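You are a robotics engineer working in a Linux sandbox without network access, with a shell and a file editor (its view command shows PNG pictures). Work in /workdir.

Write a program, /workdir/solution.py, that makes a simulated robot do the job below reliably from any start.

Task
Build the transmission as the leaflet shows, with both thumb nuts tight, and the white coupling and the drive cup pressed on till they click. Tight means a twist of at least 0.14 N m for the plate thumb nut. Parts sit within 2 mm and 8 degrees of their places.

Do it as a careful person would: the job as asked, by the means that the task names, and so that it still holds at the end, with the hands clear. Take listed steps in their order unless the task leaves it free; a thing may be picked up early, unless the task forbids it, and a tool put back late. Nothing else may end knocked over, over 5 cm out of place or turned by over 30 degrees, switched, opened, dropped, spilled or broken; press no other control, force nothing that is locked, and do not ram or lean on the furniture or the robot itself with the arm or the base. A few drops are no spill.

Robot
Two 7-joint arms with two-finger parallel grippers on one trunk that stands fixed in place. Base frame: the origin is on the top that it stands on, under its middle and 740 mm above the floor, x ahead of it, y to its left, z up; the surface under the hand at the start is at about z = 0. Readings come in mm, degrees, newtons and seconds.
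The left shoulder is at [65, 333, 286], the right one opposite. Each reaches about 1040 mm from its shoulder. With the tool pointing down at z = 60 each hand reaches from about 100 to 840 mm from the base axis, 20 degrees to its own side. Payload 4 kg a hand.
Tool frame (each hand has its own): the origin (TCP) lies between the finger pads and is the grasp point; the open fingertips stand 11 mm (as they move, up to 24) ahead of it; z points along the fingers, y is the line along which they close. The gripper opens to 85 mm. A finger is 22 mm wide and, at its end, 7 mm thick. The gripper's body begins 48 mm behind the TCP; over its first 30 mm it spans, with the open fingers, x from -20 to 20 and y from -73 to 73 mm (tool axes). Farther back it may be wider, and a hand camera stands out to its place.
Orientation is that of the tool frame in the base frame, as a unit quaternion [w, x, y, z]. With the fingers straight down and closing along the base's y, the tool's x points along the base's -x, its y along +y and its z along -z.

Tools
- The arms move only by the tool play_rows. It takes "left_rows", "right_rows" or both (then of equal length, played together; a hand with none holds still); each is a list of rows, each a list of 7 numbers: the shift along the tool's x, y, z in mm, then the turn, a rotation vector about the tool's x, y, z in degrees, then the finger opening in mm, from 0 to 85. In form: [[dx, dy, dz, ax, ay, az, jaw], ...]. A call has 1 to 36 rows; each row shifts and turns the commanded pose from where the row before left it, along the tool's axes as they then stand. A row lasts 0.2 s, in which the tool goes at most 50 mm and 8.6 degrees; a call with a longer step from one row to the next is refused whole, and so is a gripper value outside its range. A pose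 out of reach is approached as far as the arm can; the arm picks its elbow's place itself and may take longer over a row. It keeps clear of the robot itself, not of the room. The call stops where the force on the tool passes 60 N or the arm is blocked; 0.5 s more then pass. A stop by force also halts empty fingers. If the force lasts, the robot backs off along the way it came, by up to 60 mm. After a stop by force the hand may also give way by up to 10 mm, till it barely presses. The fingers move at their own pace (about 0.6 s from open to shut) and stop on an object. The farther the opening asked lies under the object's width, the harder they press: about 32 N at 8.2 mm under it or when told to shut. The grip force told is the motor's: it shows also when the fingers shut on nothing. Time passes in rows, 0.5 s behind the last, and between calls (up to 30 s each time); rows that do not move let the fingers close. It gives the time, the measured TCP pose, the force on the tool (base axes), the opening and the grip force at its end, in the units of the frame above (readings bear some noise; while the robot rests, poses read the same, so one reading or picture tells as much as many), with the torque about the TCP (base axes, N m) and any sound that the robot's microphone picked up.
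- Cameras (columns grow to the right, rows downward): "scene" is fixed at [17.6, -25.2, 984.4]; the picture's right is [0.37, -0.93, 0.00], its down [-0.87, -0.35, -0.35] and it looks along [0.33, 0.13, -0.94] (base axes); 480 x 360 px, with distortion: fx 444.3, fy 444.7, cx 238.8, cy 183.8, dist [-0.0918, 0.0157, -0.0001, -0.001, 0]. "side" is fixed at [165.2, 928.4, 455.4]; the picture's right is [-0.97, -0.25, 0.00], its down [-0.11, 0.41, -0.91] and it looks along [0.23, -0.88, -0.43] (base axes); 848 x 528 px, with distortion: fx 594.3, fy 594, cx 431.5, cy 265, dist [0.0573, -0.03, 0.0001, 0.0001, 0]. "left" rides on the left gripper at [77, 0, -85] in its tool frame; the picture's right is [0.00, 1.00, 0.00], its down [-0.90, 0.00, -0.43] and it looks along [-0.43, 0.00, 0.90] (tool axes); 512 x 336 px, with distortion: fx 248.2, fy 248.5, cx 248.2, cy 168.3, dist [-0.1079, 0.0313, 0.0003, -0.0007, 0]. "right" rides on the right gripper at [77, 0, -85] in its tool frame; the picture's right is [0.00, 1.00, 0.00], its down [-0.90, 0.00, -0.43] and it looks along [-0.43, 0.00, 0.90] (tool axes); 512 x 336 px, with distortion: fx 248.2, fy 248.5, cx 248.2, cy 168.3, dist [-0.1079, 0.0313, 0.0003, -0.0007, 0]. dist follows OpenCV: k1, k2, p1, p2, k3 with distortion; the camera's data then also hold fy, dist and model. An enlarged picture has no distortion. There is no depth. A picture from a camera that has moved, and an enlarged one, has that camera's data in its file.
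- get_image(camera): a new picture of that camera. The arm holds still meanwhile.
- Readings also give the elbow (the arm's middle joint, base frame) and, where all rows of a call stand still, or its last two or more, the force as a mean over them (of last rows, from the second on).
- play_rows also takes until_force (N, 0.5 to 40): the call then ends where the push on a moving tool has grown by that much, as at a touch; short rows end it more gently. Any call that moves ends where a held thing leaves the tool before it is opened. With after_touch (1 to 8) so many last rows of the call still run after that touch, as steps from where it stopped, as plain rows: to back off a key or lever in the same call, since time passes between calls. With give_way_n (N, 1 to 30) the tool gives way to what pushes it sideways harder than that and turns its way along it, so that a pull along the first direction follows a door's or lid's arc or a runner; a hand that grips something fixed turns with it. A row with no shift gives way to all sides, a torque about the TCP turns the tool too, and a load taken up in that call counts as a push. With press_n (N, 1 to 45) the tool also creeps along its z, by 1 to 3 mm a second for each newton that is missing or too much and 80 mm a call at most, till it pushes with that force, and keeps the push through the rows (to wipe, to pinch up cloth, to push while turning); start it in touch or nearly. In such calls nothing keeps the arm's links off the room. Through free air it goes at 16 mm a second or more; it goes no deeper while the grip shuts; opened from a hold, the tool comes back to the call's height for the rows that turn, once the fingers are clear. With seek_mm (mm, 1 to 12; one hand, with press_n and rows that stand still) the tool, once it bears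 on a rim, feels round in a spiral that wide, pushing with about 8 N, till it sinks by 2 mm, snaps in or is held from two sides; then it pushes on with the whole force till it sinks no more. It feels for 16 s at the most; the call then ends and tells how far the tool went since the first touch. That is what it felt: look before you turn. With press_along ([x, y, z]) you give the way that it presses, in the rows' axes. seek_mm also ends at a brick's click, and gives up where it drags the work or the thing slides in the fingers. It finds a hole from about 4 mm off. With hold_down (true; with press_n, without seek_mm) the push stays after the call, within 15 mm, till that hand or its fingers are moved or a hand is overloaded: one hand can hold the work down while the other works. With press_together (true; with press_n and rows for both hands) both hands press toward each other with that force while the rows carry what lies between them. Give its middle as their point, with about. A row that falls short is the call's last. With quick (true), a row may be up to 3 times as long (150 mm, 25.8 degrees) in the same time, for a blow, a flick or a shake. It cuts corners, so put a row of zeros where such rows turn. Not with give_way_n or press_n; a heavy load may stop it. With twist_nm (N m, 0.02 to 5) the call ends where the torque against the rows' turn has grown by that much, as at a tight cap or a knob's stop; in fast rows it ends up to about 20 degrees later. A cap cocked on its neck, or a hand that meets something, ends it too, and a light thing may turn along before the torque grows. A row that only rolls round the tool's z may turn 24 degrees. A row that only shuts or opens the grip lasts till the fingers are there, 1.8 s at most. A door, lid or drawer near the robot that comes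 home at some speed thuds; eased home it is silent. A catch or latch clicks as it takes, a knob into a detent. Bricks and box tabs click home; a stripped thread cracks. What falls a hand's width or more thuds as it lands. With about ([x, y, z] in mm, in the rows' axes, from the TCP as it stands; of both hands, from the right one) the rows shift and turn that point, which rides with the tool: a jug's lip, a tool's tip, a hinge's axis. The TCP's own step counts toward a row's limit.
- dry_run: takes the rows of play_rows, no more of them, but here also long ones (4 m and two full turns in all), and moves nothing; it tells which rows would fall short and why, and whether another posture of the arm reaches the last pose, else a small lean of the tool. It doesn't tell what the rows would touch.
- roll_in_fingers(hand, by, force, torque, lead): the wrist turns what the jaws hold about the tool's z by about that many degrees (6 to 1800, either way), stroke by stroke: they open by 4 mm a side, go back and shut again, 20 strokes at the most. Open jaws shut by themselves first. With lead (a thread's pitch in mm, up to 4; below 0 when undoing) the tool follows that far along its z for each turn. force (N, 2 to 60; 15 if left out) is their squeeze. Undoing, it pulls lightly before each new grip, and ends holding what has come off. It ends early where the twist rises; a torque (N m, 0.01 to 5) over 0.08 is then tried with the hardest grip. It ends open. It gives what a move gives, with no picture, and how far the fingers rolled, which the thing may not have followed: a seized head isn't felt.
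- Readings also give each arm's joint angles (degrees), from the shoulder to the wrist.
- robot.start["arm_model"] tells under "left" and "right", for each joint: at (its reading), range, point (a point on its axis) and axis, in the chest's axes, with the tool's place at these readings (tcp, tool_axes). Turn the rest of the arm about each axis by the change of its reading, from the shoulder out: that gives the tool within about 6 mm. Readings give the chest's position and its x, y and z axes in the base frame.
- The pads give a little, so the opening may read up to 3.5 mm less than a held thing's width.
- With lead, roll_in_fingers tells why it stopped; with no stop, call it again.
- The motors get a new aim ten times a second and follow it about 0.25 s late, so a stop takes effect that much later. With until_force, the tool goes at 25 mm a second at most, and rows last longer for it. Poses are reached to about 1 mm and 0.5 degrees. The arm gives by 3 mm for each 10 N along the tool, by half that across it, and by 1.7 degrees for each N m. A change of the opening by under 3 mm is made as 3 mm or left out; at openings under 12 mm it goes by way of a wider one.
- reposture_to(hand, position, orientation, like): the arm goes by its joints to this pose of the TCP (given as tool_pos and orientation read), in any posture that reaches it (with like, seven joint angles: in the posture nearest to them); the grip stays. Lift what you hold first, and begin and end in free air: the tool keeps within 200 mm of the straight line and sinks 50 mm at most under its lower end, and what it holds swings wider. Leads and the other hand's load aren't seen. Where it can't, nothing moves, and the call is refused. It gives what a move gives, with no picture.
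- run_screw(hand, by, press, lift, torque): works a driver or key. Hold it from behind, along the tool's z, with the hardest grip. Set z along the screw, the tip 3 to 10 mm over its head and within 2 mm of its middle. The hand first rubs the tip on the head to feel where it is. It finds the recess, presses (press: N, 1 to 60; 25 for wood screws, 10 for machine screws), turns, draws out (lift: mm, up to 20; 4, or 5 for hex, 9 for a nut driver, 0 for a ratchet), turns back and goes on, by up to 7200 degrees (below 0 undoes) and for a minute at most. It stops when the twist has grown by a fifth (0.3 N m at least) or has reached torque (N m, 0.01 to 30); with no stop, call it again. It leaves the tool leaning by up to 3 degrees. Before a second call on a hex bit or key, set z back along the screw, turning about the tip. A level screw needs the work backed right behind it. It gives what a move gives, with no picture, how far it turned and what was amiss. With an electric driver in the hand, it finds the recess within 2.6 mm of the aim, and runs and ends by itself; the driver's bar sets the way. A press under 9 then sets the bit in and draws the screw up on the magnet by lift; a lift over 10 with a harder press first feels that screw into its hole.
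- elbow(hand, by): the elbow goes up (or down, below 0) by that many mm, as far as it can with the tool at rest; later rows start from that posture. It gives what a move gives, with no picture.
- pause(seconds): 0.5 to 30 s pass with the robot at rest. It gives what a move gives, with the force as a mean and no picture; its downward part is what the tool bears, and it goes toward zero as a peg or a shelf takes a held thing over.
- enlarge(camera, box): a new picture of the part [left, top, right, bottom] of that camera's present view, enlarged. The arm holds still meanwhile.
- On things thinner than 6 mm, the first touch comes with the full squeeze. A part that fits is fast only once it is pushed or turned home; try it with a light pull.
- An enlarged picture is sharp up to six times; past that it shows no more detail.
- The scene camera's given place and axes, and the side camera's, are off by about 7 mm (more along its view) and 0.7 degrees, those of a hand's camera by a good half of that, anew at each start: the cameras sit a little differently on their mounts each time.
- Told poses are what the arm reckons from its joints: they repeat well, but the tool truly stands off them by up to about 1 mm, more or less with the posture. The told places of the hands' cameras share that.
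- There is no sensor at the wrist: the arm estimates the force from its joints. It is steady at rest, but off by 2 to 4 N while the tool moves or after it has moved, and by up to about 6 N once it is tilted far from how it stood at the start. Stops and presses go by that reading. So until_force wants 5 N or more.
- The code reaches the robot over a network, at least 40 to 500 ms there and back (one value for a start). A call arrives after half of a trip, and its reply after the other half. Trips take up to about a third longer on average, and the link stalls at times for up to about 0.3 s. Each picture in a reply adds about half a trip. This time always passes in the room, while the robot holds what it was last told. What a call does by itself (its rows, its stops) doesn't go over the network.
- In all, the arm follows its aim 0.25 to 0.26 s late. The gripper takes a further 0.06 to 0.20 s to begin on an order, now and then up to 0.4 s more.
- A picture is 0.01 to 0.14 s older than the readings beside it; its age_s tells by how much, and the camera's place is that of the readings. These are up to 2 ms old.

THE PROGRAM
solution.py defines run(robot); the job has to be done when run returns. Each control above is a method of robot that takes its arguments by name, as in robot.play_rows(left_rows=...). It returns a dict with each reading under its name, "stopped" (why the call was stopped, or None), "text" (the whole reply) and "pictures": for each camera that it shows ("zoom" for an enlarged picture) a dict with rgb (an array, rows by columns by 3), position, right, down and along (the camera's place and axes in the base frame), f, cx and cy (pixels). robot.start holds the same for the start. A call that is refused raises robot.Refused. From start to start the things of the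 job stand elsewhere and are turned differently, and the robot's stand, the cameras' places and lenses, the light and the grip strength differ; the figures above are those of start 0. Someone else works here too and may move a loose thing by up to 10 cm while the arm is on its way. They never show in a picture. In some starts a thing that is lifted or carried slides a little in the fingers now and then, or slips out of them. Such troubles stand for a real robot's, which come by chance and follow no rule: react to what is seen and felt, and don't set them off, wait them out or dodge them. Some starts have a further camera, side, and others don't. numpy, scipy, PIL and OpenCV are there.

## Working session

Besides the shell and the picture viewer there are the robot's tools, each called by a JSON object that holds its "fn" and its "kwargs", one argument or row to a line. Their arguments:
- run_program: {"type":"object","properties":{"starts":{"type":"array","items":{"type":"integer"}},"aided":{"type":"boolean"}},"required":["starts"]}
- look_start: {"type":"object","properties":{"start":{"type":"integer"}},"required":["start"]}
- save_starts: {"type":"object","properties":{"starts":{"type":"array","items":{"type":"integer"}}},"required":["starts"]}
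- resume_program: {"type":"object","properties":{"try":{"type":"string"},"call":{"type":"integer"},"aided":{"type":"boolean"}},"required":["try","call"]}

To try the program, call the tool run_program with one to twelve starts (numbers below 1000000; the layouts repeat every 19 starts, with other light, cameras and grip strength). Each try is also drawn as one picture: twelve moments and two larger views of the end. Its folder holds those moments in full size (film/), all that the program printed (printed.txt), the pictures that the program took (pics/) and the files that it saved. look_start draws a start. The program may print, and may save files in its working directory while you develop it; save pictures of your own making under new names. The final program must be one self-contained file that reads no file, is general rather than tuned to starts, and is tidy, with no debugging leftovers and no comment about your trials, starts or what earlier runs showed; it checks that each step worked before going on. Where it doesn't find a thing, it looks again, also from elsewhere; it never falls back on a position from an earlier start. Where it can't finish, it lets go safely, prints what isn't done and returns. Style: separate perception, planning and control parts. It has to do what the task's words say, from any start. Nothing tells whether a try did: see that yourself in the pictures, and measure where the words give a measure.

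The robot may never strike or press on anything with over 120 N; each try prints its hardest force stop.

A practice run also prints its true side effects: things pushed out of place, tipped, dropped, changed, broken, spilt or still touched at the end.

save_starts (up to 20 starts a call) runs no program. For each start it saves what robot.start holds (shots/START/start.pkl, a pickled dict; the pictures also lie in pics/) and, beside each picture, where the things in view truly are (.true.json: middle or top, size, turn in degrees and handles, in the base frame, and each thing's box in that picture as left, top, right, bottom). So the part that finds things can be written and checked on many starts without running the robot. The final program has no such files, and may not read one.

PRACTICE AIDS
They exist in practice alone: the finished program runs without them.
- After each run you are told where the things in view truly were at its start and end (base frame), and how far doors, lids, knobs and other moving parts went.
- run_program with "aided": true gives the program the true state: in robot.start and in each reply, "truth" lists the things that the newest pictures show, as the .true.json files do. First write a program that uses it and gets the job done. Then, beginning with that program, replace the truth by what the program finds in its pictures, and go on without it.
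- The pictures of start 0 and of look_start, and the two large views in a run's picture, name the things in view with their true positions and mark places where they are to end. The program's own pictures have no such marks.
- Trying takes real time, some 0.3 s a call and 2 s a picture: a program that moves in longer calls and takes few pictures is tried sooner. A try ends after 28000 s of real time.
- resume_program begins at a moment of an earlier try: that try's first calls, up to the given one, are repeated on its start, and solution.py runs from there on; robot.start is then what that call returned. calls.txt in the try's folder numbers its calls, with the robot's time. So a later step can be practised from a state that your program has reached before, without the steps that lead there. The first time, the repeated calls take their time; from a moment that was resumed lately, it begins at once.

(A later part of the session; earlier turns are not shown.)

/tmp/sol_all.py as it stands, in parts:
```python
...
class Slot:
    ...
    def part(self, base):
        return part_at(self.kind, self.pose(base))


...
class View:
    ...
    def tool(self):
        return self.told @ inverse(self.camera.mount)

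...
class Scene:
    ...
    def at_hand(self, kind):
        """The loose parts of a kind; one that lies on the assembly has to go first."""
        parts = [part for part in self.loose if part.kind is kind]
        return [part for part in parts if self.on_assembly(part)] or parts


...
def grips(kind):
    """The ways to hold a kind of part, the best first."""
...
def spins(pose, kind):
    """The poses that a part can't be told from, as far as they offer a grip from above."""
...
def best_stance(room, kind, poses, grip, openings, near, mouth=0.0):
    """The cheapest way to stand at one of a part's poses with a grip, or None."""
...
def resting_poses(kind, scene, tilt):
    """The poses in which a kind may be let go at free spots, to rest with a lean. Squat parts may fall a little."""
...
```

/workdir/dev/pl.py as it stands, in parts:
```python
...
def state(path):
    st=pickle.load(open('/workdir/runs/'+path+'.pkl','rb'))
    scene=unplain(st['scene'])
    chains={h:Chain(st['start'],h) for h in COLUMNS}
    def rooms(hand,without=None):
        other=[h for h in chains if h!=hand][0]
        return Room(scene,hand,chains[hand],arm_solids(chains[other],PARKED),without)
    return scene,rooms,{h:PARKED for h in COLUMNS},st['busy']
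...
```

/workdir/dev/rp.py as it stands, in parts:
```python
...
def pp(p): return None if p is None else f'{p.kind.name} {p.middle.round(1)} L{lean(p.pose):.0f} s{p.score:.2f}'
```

View /tmp/a.png

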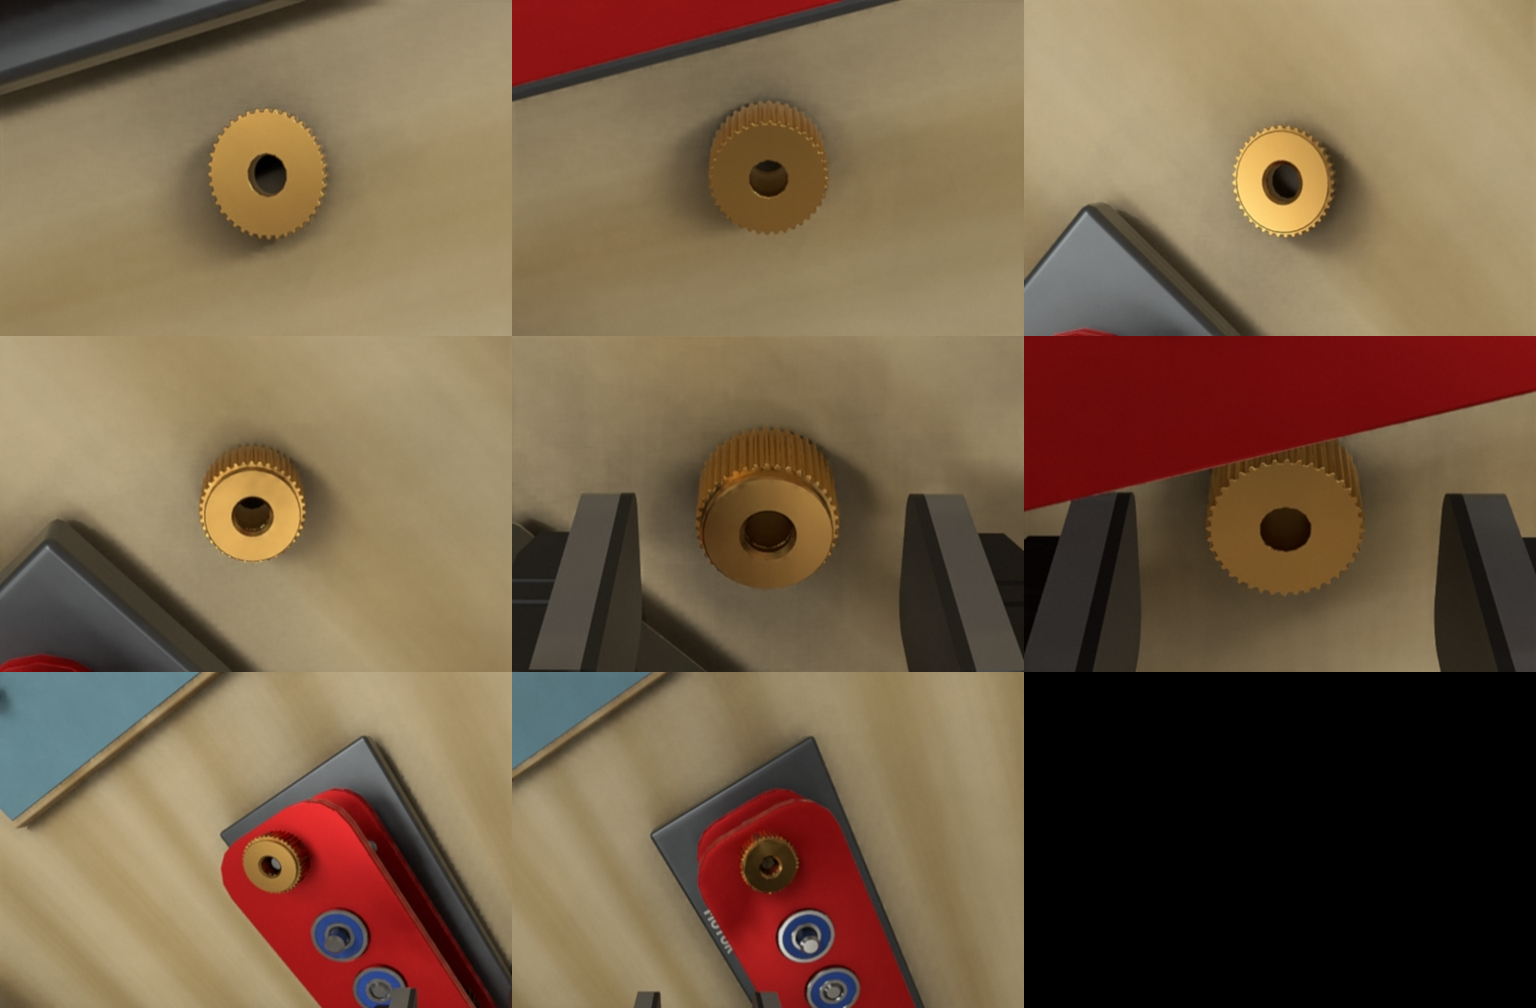

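```bash
cd /workdir; grep -n -E "oupling" runs/020_start55/printed.txt | cut -c1-215 | sed -n '2,40p'
```

```text
223:[768 t1423] PLAN coupling 0.5s left from [ 231.06 -312.44   14.1 ] lean 0 tilt 0 w 16 open 32 cost 0.1 
224:[773 t1429]   again coupling d160 0.1s [ 231.92 -314.21    7.21] lean 0.1 hd -0.0 moved [ 0.85 -1.77  0.06] s0.70 truth[motor coupling d[ 0.91 -0.21 -0.84] tilt0]
230:[791 t1449]   touch coupling over 5.1 [ 0.49 -0.53] F [-2.   0.8  2.1]
231:[792 t1451]   touch coupling over 4.6 [ 0.66 -0.62] F [-2.3  0.9  7. ]
232:[794 t1453] VISIT coupling 0.6s left
234:[799 t1457]   slot d167 0.1s coupling misfit [3.05 0.06 3.48] s0.13 
235:coupling: the coupling is not in its place
237:[815 t1479]   over d169 37.8s 12 views; missing ['coupling'] new 
239:[858 t1547]   over d171 54.6s 32 views; missing [] new coupling [341.  17.  71.] L114 s0.33 T;
240:[864 t1595]   again coupling d172 1.0s [336.46  23.64  74.71] lean 113.7 hd 123.3 moved [-0.49  1.6   0.52] s0.49 truth[motor coupling d[0.23 1.52 0.91] tilt113]
241:[864 t1595] PLAN coupling 52.3s right from [340.23  18.52  71.91] lean 114 tilt 60 w 16 open 32 cost 8.5 RELAY
242:[869 t1632]   again coupling d173 0.7s [336.66  23.22  74.47] lean 113.7 hd 123.2 moved [ 0.17 -0.45 -0.24] s0.37 truth[motor coupling d[0.4  1.07 0.67] tilt113]
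246:[883 t1652] PLAN coupling 6.9s right from [220.  80.   8.] lean 90 tilt 60 w 16 open 32 cost 8.0 RELAY
247:[888 t1663]   again coupling d177 0.6s [215.42  86.37   7.97] lean 90.2 hd -58.7 moved [-0.96  0.44 -0.05] s0.42 truth[motor coupling d[ 0.04  1.44 -0.05] tilt90]
251:[902 t1683] PLAN coupling 7.9s right from [240. -80.   8.] lean 90 tilt 75 w 16 open 32 cost 8.6 RELAY
252:[907 t1695]   again coupling d181 0.6s [233.71 -76.48   8.07] lean 89.9 hd -67.9 moved [-0.21  0.15  0.08] s0.49 truth[motor coupling d[-0.21  1.15  0.08] tilt90]
256:[921 t1714] PLAN coupling 7.1s right from [240.   0.   8.] lean 90 tilt 90 w 16 open 32 cost 7.8 RELAY
257:[926 t1727]   again coupling d185 0.7s [235.52   3.26   8.08] lean 90.6 hd -29.6 moved [ 1.58 -0.16  0.01] s0.57 truth[motor coupling d[-0.42  0.84  0.01] tilt90]
261:[940 t1748] PLAN coupling 7.6s right from [220.  60.   8.] lean 90 tilt 75 w 16 open 32 cost 8.6 RELAY
262:[945 t1760]   again coupling d189 0.6s [214.71  63.32   7.9 ] lean 89.9 hd 150.0 moved [ 0.74 -0.14 -0.09] s0.45 truth[motor coupling d[-0.26  0.86 -0.09] tilt90]
266:[959 t1780] PLAN coupling 6.6s right from [240.   0.   8.] lean 90 tilt 90 w 16 open 32 cost 7.8 RELAY
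267:[964 t1791]   again coupling d193 0.7s [233.92   3.89   8.02] lean 90.4 hd -29.8 moved [-0.04  0.45 -0.04] s0.55 truth[motor coupling d[-0.04  1.45 -0.04] tilt90]
271:[978 t1811] PLAN coupling 7.9s right from [220.  60.   8.] lean 90 tilt 75 w 16 open 32 cost 8.6 RELAY
272:[983 t1823]   again coupling d197 0.7s [214.33  63.19   8.08] lean 89.5 hd 149.7 moved [ 0.3  -0.36  0.14] s0.45 truth[motor coupling d[0.3  0.64 0.14] tilt90]
276:[997 t1842] PLAN coupling 6.5s right from [240.   0.   8.] lean 90 tilt 90 w 16 open 32 cost 7.8 RELAY
277:[1002 t1854]   again coupling d201 0.7s [234.62   3.77   7.96] lean 90.5 hd 150.3 moved [ 0.66  0.32 -0.11] s0.55 truth[motor coupling d[-0.34  1.32 -0.11] tilt90]
281:[1017 t1874] PLAN coupling 7.7s right from [220.  60.   8.] lean 90 tilt 75 w 16 open 32 cost 8.6 RELAY
282:[1022 t1886]   again coupling d205 0.6s [213.99  63.91   8.08] lean 89.7 hd 150.0 moved [0.01 0.44 0.11] s0.47 truth[motor coupling d[0.01 1.44 0.11] tilt90]
286:[1037 t1906] PLAN coupling 6.8s right from [240.   0.   8.] lean 90 tilt 90 w 16 open 32 cost 7.8 RELAY
287:[1042 t1918]   again coupling d209 0.7s [235.02   2.69   8.23] lean 90.7 hd -29.8 moved [ 1.07 -0.72  0.15] s0.57 truth[motor coupling d[0.07 1.28 0.15] tilt90]
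291:[1056 t1937] PLAN coupling 8.7s right from [220.  60.   8.] lean 90 tilt 75 w 16 open 32 cost 8.6 RELAY
292:[1061 t1950]   again coupling d213 0.7s [213.54  63.23   8.01] lean 89.8 hd -29.9 moved [-0.48 -0.3   0.04] s0.46 truth[motor coupling d[-0.48  1.7   0.04] tilt90]
296:[1075 t1969] PLAN coupling 7.7s right from [240.   0.   8.] lean 90 tilt 90 w 16 open 32 cost 7.8 RELAY
297:[1080 t1982]   again coupling d217 0.7s [234.21   3.4    7.93] lean 90.5 hd -29.4 moved [ 0.27 -0.   -0.13] s0.52 truth[motor coupling d[ 0.27  1.   -0.13] tilt90]
301:[1095 t2003] PLAN coupling 8.8s right from [220.  60.   8.] lean 90 tilt 75 w 16 open 32 cost 8.6 RELAY
302:[1100 t2016]   again coupling d221 0.6s [214.75  63.42   8.21] lean 89.6 hd -30.1 moved [ 0.76 -0.06  0.26] s0.47 truth[motor coupling d[-0.24  0.94  0.26] tilt90]
306:[1114 t2035] PLAN coupling 7.6s right from [240.   0.   8.] lean 90 tilt 90 w 16 open 32 cost 7.8 RELAY
307:[1119 t2047]   again coupling d225 0.7s [233.64   4.53   7.93] lean 90.5 hd -29.2 moved [-0.26  1.18 -0.13] s0.57 truth[motor coupling d[-0.26  1.18 -0.13] tilt90]
311:Giving up: the coupling can't be fitted
```

```bash
cd /workdir; cat src/c_see.py | sed -n '1,330p'
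```

```text
# ======================================================================================
# Perception: fitting the kit's shapes to the edges in pictures
# ======================================================================================

EDGE_LEVEL = 0.012  # the slope of root brightness, per pixel, that counts as half an edge
DIRECTIONS = 12


def slopes(rgb, blur):
    root = cv2.GaussianBlur(np.sqrt(rgb.astype(np.float32) / 255), (0, 0), blur)
    return cv2.Sobel(root, -1, 1, 0, scale=1 / 8), cv2.Sobel(root, -1, 0, 1, scale=1 / 8)


def edge_strength(gx, gy, nx, ny):
    """How much more the colour changes along the normal (nx, ny) than across it."""
    along, across = gx * nx + gy * ny, gy * nx - gx * ny
    return np.maximum(np.sqrt((along ** 2).sum(-1)) - np.sqrt((across ** 2).sum(-1)), 0)


def sample(image, pixels, method=cv2.INTER_LINEAR):
    """The image's values at a table of pixel places."""
    pixels = pixels.astype(np.float32)
    return cv2.remap(image, pixels[..., 0], pixels[..., 1], method)


def tints(rgb):
    """The logarithms of red and of blue over green."""
    soft = cv2.GaussianBlur(rgb, (0, 0), 0.8).astype(np.float32) + 4
    return np.log(soft[..., ::2] / soft[..., 1:2])


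def wood_tint(views):
    """The tint of the table, as the commonest warm one in pictures of it."""
    found = np.concatenate([tints(view.rgb)[::4, ::4].reshape(-1, 2) for view in views])
    warm = found[(found[:, 0] - found[:, 1] > 0.15) & (found[:, 0] < 0.5)]
    tint = np.percentile(warm[:, 0], 55), np.percentile(warm[:, 1], 40)
    return np.median(warm[np.linalg.norm(warm - tint, axis=1) < 0.11], 0)


def colour_classes(rgb, wood):
    """Sorts the pixels by their tint against the table's, which takes the camera's colour cast out."""
    red, blue = np.moveaxis(tints(rgb) - wood, -1, 0)
    light = rgb[..., 1]
    classes = np.full(light.shape, Colour.OTHER, np.uint8)
    classes[(abs(red + 0.1) < 0.13) & (abs(blue - 0.25) < 0.2)] = Colour.GREY
    classes[(abs(red) < 0.25) & (blue < -0.1)] = Colour.BRASS
    classes[(abs(red) < 0.09) & (blue > -0.18) & (blue < 0.12)] = Colour.WOOD
    classes[(red < -0.1) & (blue > 0.5)] = Colour.BLUE
    classes[np.hypot(red + 0.39, blue - 0.34) < 0.14] = Colour.MAT
    bare = light[(classes == Colour.WOOD) | (classes == Colour.MAT)]
    usual, bright = np.percentile(bare, (50, 85)) if len(bare) > 500 else (150, 180)
    classes[light < 0.36 * usual] = Colour.BLACK
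    classes[light > min(1.25 * bright, 249)] = Colour.GLARE
    classes[(red > 0.3) & (blue > 0)] = Colour.RED
    return classes


def camera_pose(picture):
    axes = np.stack([picture["right"], picture["down"], picture["along"]], 1)
    return frame(Rotation.from_matrix(axes).as_matrix(), picture["position"])


class Camera:
    """A hand camera: its lens, its mounting on the tool and the tint that the table has in it."""

    def __init__(self, picture, reading):
        self.lens, self.pairs = picture, []
        self.correction, self.wood = np.eye(4), None
        self.learn(picture, reading)

    def learn(self, picture, reading):
        """The camera's place is told more exactly than the tool's. From all pairs of the two so far,
        this tells the mounting from the bias of the tool's readings."""
        self.pairs.append((reading, camera_pose(picture)))
        tools, cameras = np.array(self.pairs).swapaxes(0, 1)
        rows = np.vstack([*(np.hstack([tool[:3, :3], np.eye(3)]) for tool in tools), np.diag([0.3, 0.3, 3], 3)[:3]])
        offsets = np.r_[(cameras - tools)[:, :3, 3].ravel(), 0, 0, 0]
        place, self.bias = np.linalg.lstsq(rows, offsets, rcond=None)[0].reshape(2, 3)
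        self.mount = frame(Rotation.from_matrix((inverse(tools) @ cameras)[:, :3, :3]).mean().as_matrix(), place)

    @property
    def size(self):
        return np.array(self.lens["rgb"].shape[1::-1], float)

    def pixels(self, points, tool):
        local = apply(inverse(tool @ self.mount @ self.correction), points)
        flat = local[:, :2] / np.maximum(local[:, 2:], 30)
        square = np.minimum((flat ** 2).sum(1, keepdims=True), 2)
        k1, k2 = self.lens.get("dist", (0, 0))[:2]
        return flat * (1 + k1 * square + k2 * square ** 2) * self.lens["f"] + (self.lens["cx"], self.lens["cy"])

    def would_show(self, points, tool, hiders):
        """The share of the points that a picture from a tool pose would show."""
        pixels, eye = self.pixels(points, tool), (tool @ self.mount @ self.correction)[:3, 3]
        shown = ((pixels > 8) & (pixels < self.size - 8)).all(1)
        for solid in hiders:
            shown &= ~solid.hides(points, eye)
        return shown.mean()

    def box_around(self, points, tool):
        """The part of the picture that holds the points, as far as the camera's field does."""
        pixels, whole = self.pixels(points, tool), self.size
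        low, high = np.clip(pixels.min(0), 0, whole), np.clip(pixels.max(0), 0, whole)
        size = whole * np.clip(((high - low + 6) / whole).max(), 1 / 6, 1)
        corner = np.clip((low + high - size) / 2, 0, whole - size)
        return [*corner, *(corner + size)]


class View:
    """An enlarged picture with its pinhole camera and the solids of the hand that stand in it."""

    def __init__(self, picture, camera, blockers=()):
        self.rgb, self.focal = picture["rgb"], picture["f"]
        self.centre = np.array([picture["cx"], picture["cy"]])
        self.told, self.camera, self.blockers = camera_pose(picture), camera, blockers
        self.tables = {}

    @cached_property
    def slopes(self):
        return slopes(self.rgb, 0.8)

    @cached_property
    def colours(self):
        return colour_classes(self.rgb, self.camera.wood)

    @property
    def pose(self):
        return self.told @ self.camera.correction

    @property
    def tool(self):
        return self.told @ inverse(self.camera.mount)

    @property
    def eye(self):
        return self.pose[:3, 3]

    def project(self, points):
        local = apply(inverse(self.pose), points)
        return self.centre + self.focal * local[..., :2] / np.maximum(local[..., 2:], 1)

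    def on_level(self, pixels, z):
        """Where the rays through pixels meet the level z."""
        flat = (np.asarray(pixels, float) - self.centre) / self.focal
        rays = np.concatenate([flat, np.ones_like(flat[..., :1])], -1) @ self.pose[:3, :3].T
        return self.eye + rays * (z - self.eye[2]) / rays[..., 2:]

    def grain(self, point):
        """The size of a pixel at a point."""
        return max(apply(inverse(self.pose), point)[2], 1) / self.focal

    def shows(self, points, hiders=()):
        pixels, eye = self.project(points), self.eye
        shown = ((pixels > 3) & (pixels < np.array(self.rgb.shape[1::-1]) - 4)).all(-1)
        rays = unit(points - eye)
        for solid in (*self.blockers, *hiders):
            way = solid.middle - eye
            near = shown & (way @ way - (rays @ way) ** 2 < (solid.shape.size + 2) ** 2)
            if near.any():
                shown[near] = ~solid.hides(points[near], eye)
        return shown

    def outline(self, shape, pose, hiders=()):
        """The shape's visible edge samples: points, tangents and normals in the picture."""
        samples = shape.outline(apply(inverse(pose), self.eye))
        points, tangents = apply(pose, samples[:, :3]), samples[:, 3:] @ pose[:3, :3].T
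        shown = self.shows(points, hiders)
        points, tangents = points[shown], tangents[shown]
        normals = unit(self.project(points + 0.1 * tangents) - self.project(points))[:, ::-1] * (1, -1)
        return points, tangents, normals

    def distinct(self, points):
        """Which samples count as evidence: one of those that fall together, as on a face that is seen edge-on."""
        if not len(points):
            return np.zeros(0, int)
        cells = np.round(self.project(points) * self.grain(points.mean(0)) / 1.1)
        return np.sort(np.unique(cells @ (1, 1e5), return_index=True)[1])

    def match(self, shape, pose, hiders, reach):
        """For each edge sample: its point, the way across the edge, how far along that way
        the best edge in the picture lies, and how clear that edge is."""
        points, tangents, normals = self.outline(shape, pose, hiders)
        across = unit(np.cross(points - self.eye, tangents))
        if not len(points):
            return points, across, np.zeros(0), np.zeros(0)
        grain = self.grain(points.mean(0))
        reach = max(reach, 1.5 * grain)
        steps = span(reach, 0.6 * grain)
        pixels = self.project(points[:, None] + across[:, None] * steps[:, None])
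        profile = edge_strength(*(sample(slope, pixels) for slope in self.slopes), *normals.T[:, :, None, None])
        before, here, after = profile[:, :-2], profile[:, 1:-1], profile[:, 2:]
        clear = np.where((here >= before) & (here > after), here ** 2 / (here ** 2 + EDGE_LEVEL ** 2), 0)
        best = np.arange(len(points)), (clear * here ** 0.25 * np.exp(-1.5 * (steps[1:-1] / reach) ** 2)).argmax(1)
        bend = np.minimum(before[best] - 2 * here[best] + after[best], -1e-9)
        offset = steps[1:-1][best[1]] + 0.3 * grain * np.clip((before[best] - after[best]) / bend, -1, 1)
        return points, across, offset, clear[best]

    def silhouette(self, shape, pose):
        """The pixels that a round part covers."""
        covered = np.zeros(self.rgb.shape[:2], np.uint8)
        for _, _, radius, z0, z1 in shape.cylinders:
            rims = apply(pose, np.vstack([circle(radius, z0), circle(radius, z1)])[:, :3])
            cv2.fillConvexPoly(covered, cv2.convexHull(np.round(self.project(rims)).astype(np.int32)), 1)
        return covered

    def edge_table(self, scale):
        """For each edge direction, a reduced map that is near 1 close to such an edge."""
        if scale not in self.tables:
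            small = cv2.resize(self.rgb, None, fx=1 / scale, fy=1 / scale, interpolation=cv2.INTER_AREA)
            gx, gy = slopes(small, 0.7)
            maps = []
            for angle in np.arange(DIRECTIONS) * np.pi / DIRECTIONS:
                strength = edge_strength(gx, gy, math.cos(angle), math.sin(angle)) ** 2
                clear = strength / (strength + (1.5 * EDGE_LEVEL) ** 2)
                maps.append(np.pad((clear + cv2.dilate(clear, np.ones((3, 3)))) / 2, 1))
            self.tables[scale] = np.array(maps, np.float32)
        return self.tables[scale]

    def support(self, shape, pose, shifts, grain, hiders=(), most=150):
        """For each shift of the pose, the mean edge evidence along the outline; and its samples' count."""
        points, _, normals = self.outline(shape, pose, hiders)
        chosen = self.distinct(points)
        count = len(chosen)
        if not count:
            return np.zeros(len(shifts)), 0
        chosen = chosen[np.linspace(0, count - 1, min(count, most)).astype(int)]
        points, normals = points[chosen], normals[chosen]
        scale = max(1, round(grain / self.grain(points.mean(0))))
        table = self.edge_table(scale)
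        _, rows, columns = table.shape
        local = apply(inverse(self.pose), points).T.astype(np.float32)
        moved = (shifts @ self.pose[:3, :3]).T.astype(np.float32)[:, :, None]
        zoom = np.float32(self.focal / scale) / (local[2] + moved[2])
        cx, cy = np.float32((self.centre + 0.5) / scale + 1)
        column = np.clip((local[0] + moved[0]) * zoom + cx, 0, columns - 1).astype(np.int32)
        row = np.clip((local[1] + moved[1]) * zoom + cy, 0, rows - 1).astype(np.int32)
        layer = np.round(np.arctan2(normals[:, 1], normals[:, 0]) * DIRECTIONS / np.pi).astype(np.int32) % DIRECTIONS
        return table.ravel()[(layer * rows + row) * columns + column].mean(1), count


def search(shape, poses, shifts, views, grain, hiders=()):
    """Of all the poses, each moved by all the shifts, the one that the edges support best.
    There may be one table of shifts for all poses or one for each."""
    best, best_score = poses[0], -1
    for pose, shifts in zip(poses, np.broadcast_to(shifts, (len(poses), *np.shape(shifts)[-2:]))):
        found = [view.support(shape, pose, shifts, grain, hiders) for view in views]
        scores = sum(evidence * count for evidence, count in found) / (sum(count for _, count in found) + 20)
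        if scores.max() > best_score:
            best, best_score = shift(*shifts[scores.argmax()]) @ pose, scores.max()
    return best


def levers(points, across, pivot):
    """How a small twist of the pivot's frame moves edge points across their edges."""
    local, way = apply(inverse(pivot), points), across @ pivot[:3, :3]
    return np.hstack([way, np.radians(np.cross(local, way))])


def robust_step(rows, offsets, weights, now, spread, reach):
    """The least-squares step that moves samples onto their edges, held to zero by the spread."""
    step, prior = np.zeros(len(now)), 1 / np.asarray(spread, float) ** 2
    for width in (reach, reach / 2, reach / 3, reach / 3):
        trust = 4 * weights / (1 + ((rows @ step - offsets) / width) ** 2)
        step = np.linalg.solve(rows.T @ (rows * trust[:, None]) + np.diag(prior),
                               rows.T @ (offsets * trust) - prior * now)
    return step


def fit(shape, pose, views, spread, hiders=(), reaches=(1.5, 1.0, 0.7, 0.5, 0.4), expected=None, axes=np.eye(4)):
    """Refines a pose. The spread tells how far, along and about the axes, it may differ from the expected."""
    expected = pose if expected is None else expected
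    anchor = frame(axes[:3, :3], apply(expected, shape.middle))
    for reach in reaches:
        found = map(np.concatenate, zip(*(view.match(shape, pose, hiders, reach) for view in views)))
        points, across, offsets, weights = found
        pivot = pose @ inverse(expected) @ anchor
        now = untwist(inverse(anchor) @ pivot)
        step = robust_step(levers(points, across, pivot), offsets, weights, now, spread, reach)
        pose = pivot @ twist(step) @ inverse(pivot) @ pose
    return pose


def agreement(shape, pose, views, hiders=(), tolerance=0.35):
    """The share of a shape's visible outline that lies on edges in the pictures."""
    total, count = 0.0, 0
    for view in views:
        width = max(tolerance, view.grain(apply(pose, shape.middle)))
        points, _, offsets, weights = view.match(shape, pose, hiders, 1.5 * width)
        evidence = (weights * np.exp(-0.5 * (offsets / width) ** 2))[view.distinct(points)]
        total, count = total + evidence.sum(), count + len(evidence)
    return total / (count + 15)


def calibrate(camera, views, base, hiders):
    """Corrects a hand camera's mounting from several views of the base. Returns the base's pose."""
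    shape, shifts, seen = BASE.shape, grid(span(21, 1.5), span(21, 1.5), span(8, 4)), []
    camera.correction = np.eye(4)
    for view in views:
        rough = search(shape, [base @ turn("z", a) for a in (-2, 0, 2)], shifts, [view], 1.2, hiders)
        seen.append(fit(shape, rough, [view], (20, 20, 20, 0.3, 0.3, 5), hiders, (4, 3, 2, 1.5, 1, 0.7)))
    rows = np.vstack([np.hstack([np.eye(3)[:, :2], -view.told[:3, :3]]) for view in views])
    places = np.concatenate([pose[:3, 3] for pose in seen])
    trust = np.ones(len(places))
    for _ in range(5):
        solution = np.linalg.lstsq(rows * trust[:, None], places * trust, rcond=None)[0]
        trust = 1 / np.hypot(1, rows @ solution - places)
    spin = np.median([heading(inverse(base) @ pose) for pose in seen])
    level = shift(*solution[:2]) @ turn("z", heading(base) + spin)
    state = np.r_[np.zeros(6), solution[2:], np.zeros(3)]
    spread = (20, 20, 0.05, 0.01, 0.01, 5, 10, 10, 10, 0.5, 0.5, 0.5)
    for reach in (3, 2.5, 2, 1.5, 1, 0.7, 0.6, 0.5):
        base, camera.correction, found = level @ twist(state[:6]), twist(state[6:]), []
        for view in views:
            points, across, offsets, weights = view.match(shape, base, hiders, reach)
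            rows = np.hstack([levers(points, across, base), -levers(points, across, view.pose)])
            found.append((rows, offsets, weights))
        state = state + robust_step(*map(np.concatenate, zip(*found)), state, spread, reach)
    camera.correction = twist(state[6:])
    return level @ twist(state[:6])
```

```bash
cd /workdir/dev; cat pl2.py; ls ../runs/020_start55/state*.pkl | tail -16 | tr '\n' ' '
```

```text
from pl import *
for path in sys.argv[1:]:
    scene,rooms,post_,busy=state(path)
    slot=[s for s in scene.slots if not s.done][0]
    t=time.time()
    try:
        r=plan_transfer(scene,slot,rooms,post_,busy)
        print(path,slot.name,pp(r.part),r.hand,'tilt',r.grip.tilt,'w',r.grip.width,r.grip.tool[:3,3],f'cost {r.cost:.1f}','pick lean',round(180-lean(r.pick.part@r.grip.tool)),'' if r.slot else f'RELAY {r.place.part[:3,3]} L{lean(r.place.part):.0f}',f'{time.time()-t:.0f}s')
    except Trouble as e: print(path,e,f'{time.time()-t:.0f}s')
../runs/020_start55/state0768.pkl ../runs/020_start55/state0794.pkl ../runs/020_start55/state0799.pkl ../runs/020_start55/state0883.pkl ../runs/020_start55/state0902.pkl ../runs/020_start55/state0921.pkl ../runs/020_start55/state0940.pkl ../runs/020_start55/state0959.pkl ../runs/020_start55/state0978.pkl ../runs/020_start55/state0997.pkl ../runs/020_start55/state1017.pkl ../runs/020_start55/state1037.pkl ../runs/020_start55/state1056.pkl ../runs/020_start55/state1075.pkl ../runs/020_start55/state1095.pkl ../runs/020_start55/state1114.pkl 
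```

```bash
cd /workdir/dev; cat pl.py; cat > t3_.py <<'E'
from pl import *
scene,rooms,post_,busy=state(sys.argv[1])
slot=[s for s in scene.slots if not s.done][0]
kind=slot.kind; part=scene.at_hand(kind)[0]; print(pp(part))
ups=resting_poses(kind,scene,0)
for g in grips(kind):
    if not 22<abs(g.tilt)<=100: continue
    res=[]
    for hand in post_:
        room=rooms(hand,part)
        pk=best_stance(room,kind,spins(part.pose,kind),g,[g.width+16,g.width+9],post_[hand])
        pl=best_stance(room,kind,ups,g,[g.width+8],post_[hand])
        res.append(f"{hand} pick {pk and round(pk.cost,1)} place {pl and round(pl.cost,1)}")
    print(g.tilt,g.tool[:3,3],f'{g.cost:.1f}',res)
E
export OMP_NUM_THREADS=1 OPENBLAS_NUM_THREADS=1; python3 t3_.py ../runs/020_start55/state0959.pkl
```

```text
from rp import *
def state(path):
    st=pickle.load(open('/workdir/runs/'+path+'.pkl','rb'))
    scene=unplain(st['scene'])
    chains={h:Chain(st['start'],h) for h in COLUMNS}
    def rooms(hand,without=None):
        other=[h for h in chains if h!=hand][0]
        return Room(scene,hand,chains[hand],arm_solids(chains[other],PARKED),without)
    return scene,rooms,{h:PARKED for h in COLUMNS},st['busy']
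if __name__=='__main__':
  for path in sys.argv[1:]:
    scene,rooms,post_,busy=state(path)
    slot=[s for s in scene.slots if not s.done][0]
    print(path,slot.name,[pp(p) for p in scene.at_hand(slot.kind)])
    part=scene.at_hand(slot.kind)[0]; kind=part.kind
    print(' axis',part.pose[:3,2],'floor',scene.floor(part.middle[None]),'spots',[s[:2,3] for s in free_spots(scene)])
    for g in grips(kind):
        out=[]
        for hand in COLUMNS:
            room=rooms(hand,part); n=[0,0,0,0,0]
            bestg=-9
            for pose in spins(part.pose,kind):
                tool=pose@g.tool
                if lean(tool)<88: continue
                n[0]+=1
                if room.chain.solve(tool) is None: continue
                n[1]+=1
                if room.posture(tool) is None: continue
                n[2]+=1
                cl=np.vstack([apply(tool,hand_points(g.width+9)),apply(tool,hand_points(g.width))])
                bestg=max(bestg,gap(cl,room.ground+room.built))
                if room.hand_cost(tool,g.width+9,g.width) is not None: n[3]+=1
            seat=slot.pose(scene.base)
            pl=best_stance(room,kind,spins(seat,kind),g,[g.width+8],PARKED,slot.mouth)
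            pl2=best_stance(room,kind,[p for s in free_spots(scene) for p in spins(s,kind)[::2]],g,[g.width+8],PARKED,slot.mouth)
            out.append(f'{hand} {n[:4]} gnd {bestg:.1f} slot {pl is not None} spot {pl2 is not None}')
        if abs(g.tilt)>=30: print('  ',g.tilt,g.width,f'{g.cost:.1f}',g.tool[:3,3],out)Traceback (most recent call last):
  File "/workdir/dev/t3_.py", line 2, in <module>
    scene,rooms,post_,busy=state(sys.argv[1])
                           ~~~~~^^^^^^^^^^^^^
  File "/workdir/dev/pl.py", line 3, in state
    st=pickle.load(open('/workdir/runs/'+path+'.pkl','rb'))
                   ~~~~^^^^^^^^^^^^^^^^^^^^^^^^^^^^^^^^^^^
FileNotFoundError: [Errno 2] No such file or directory: '/workdir/runs/../runs/020_start55/state0959.pkl.pkl'
```

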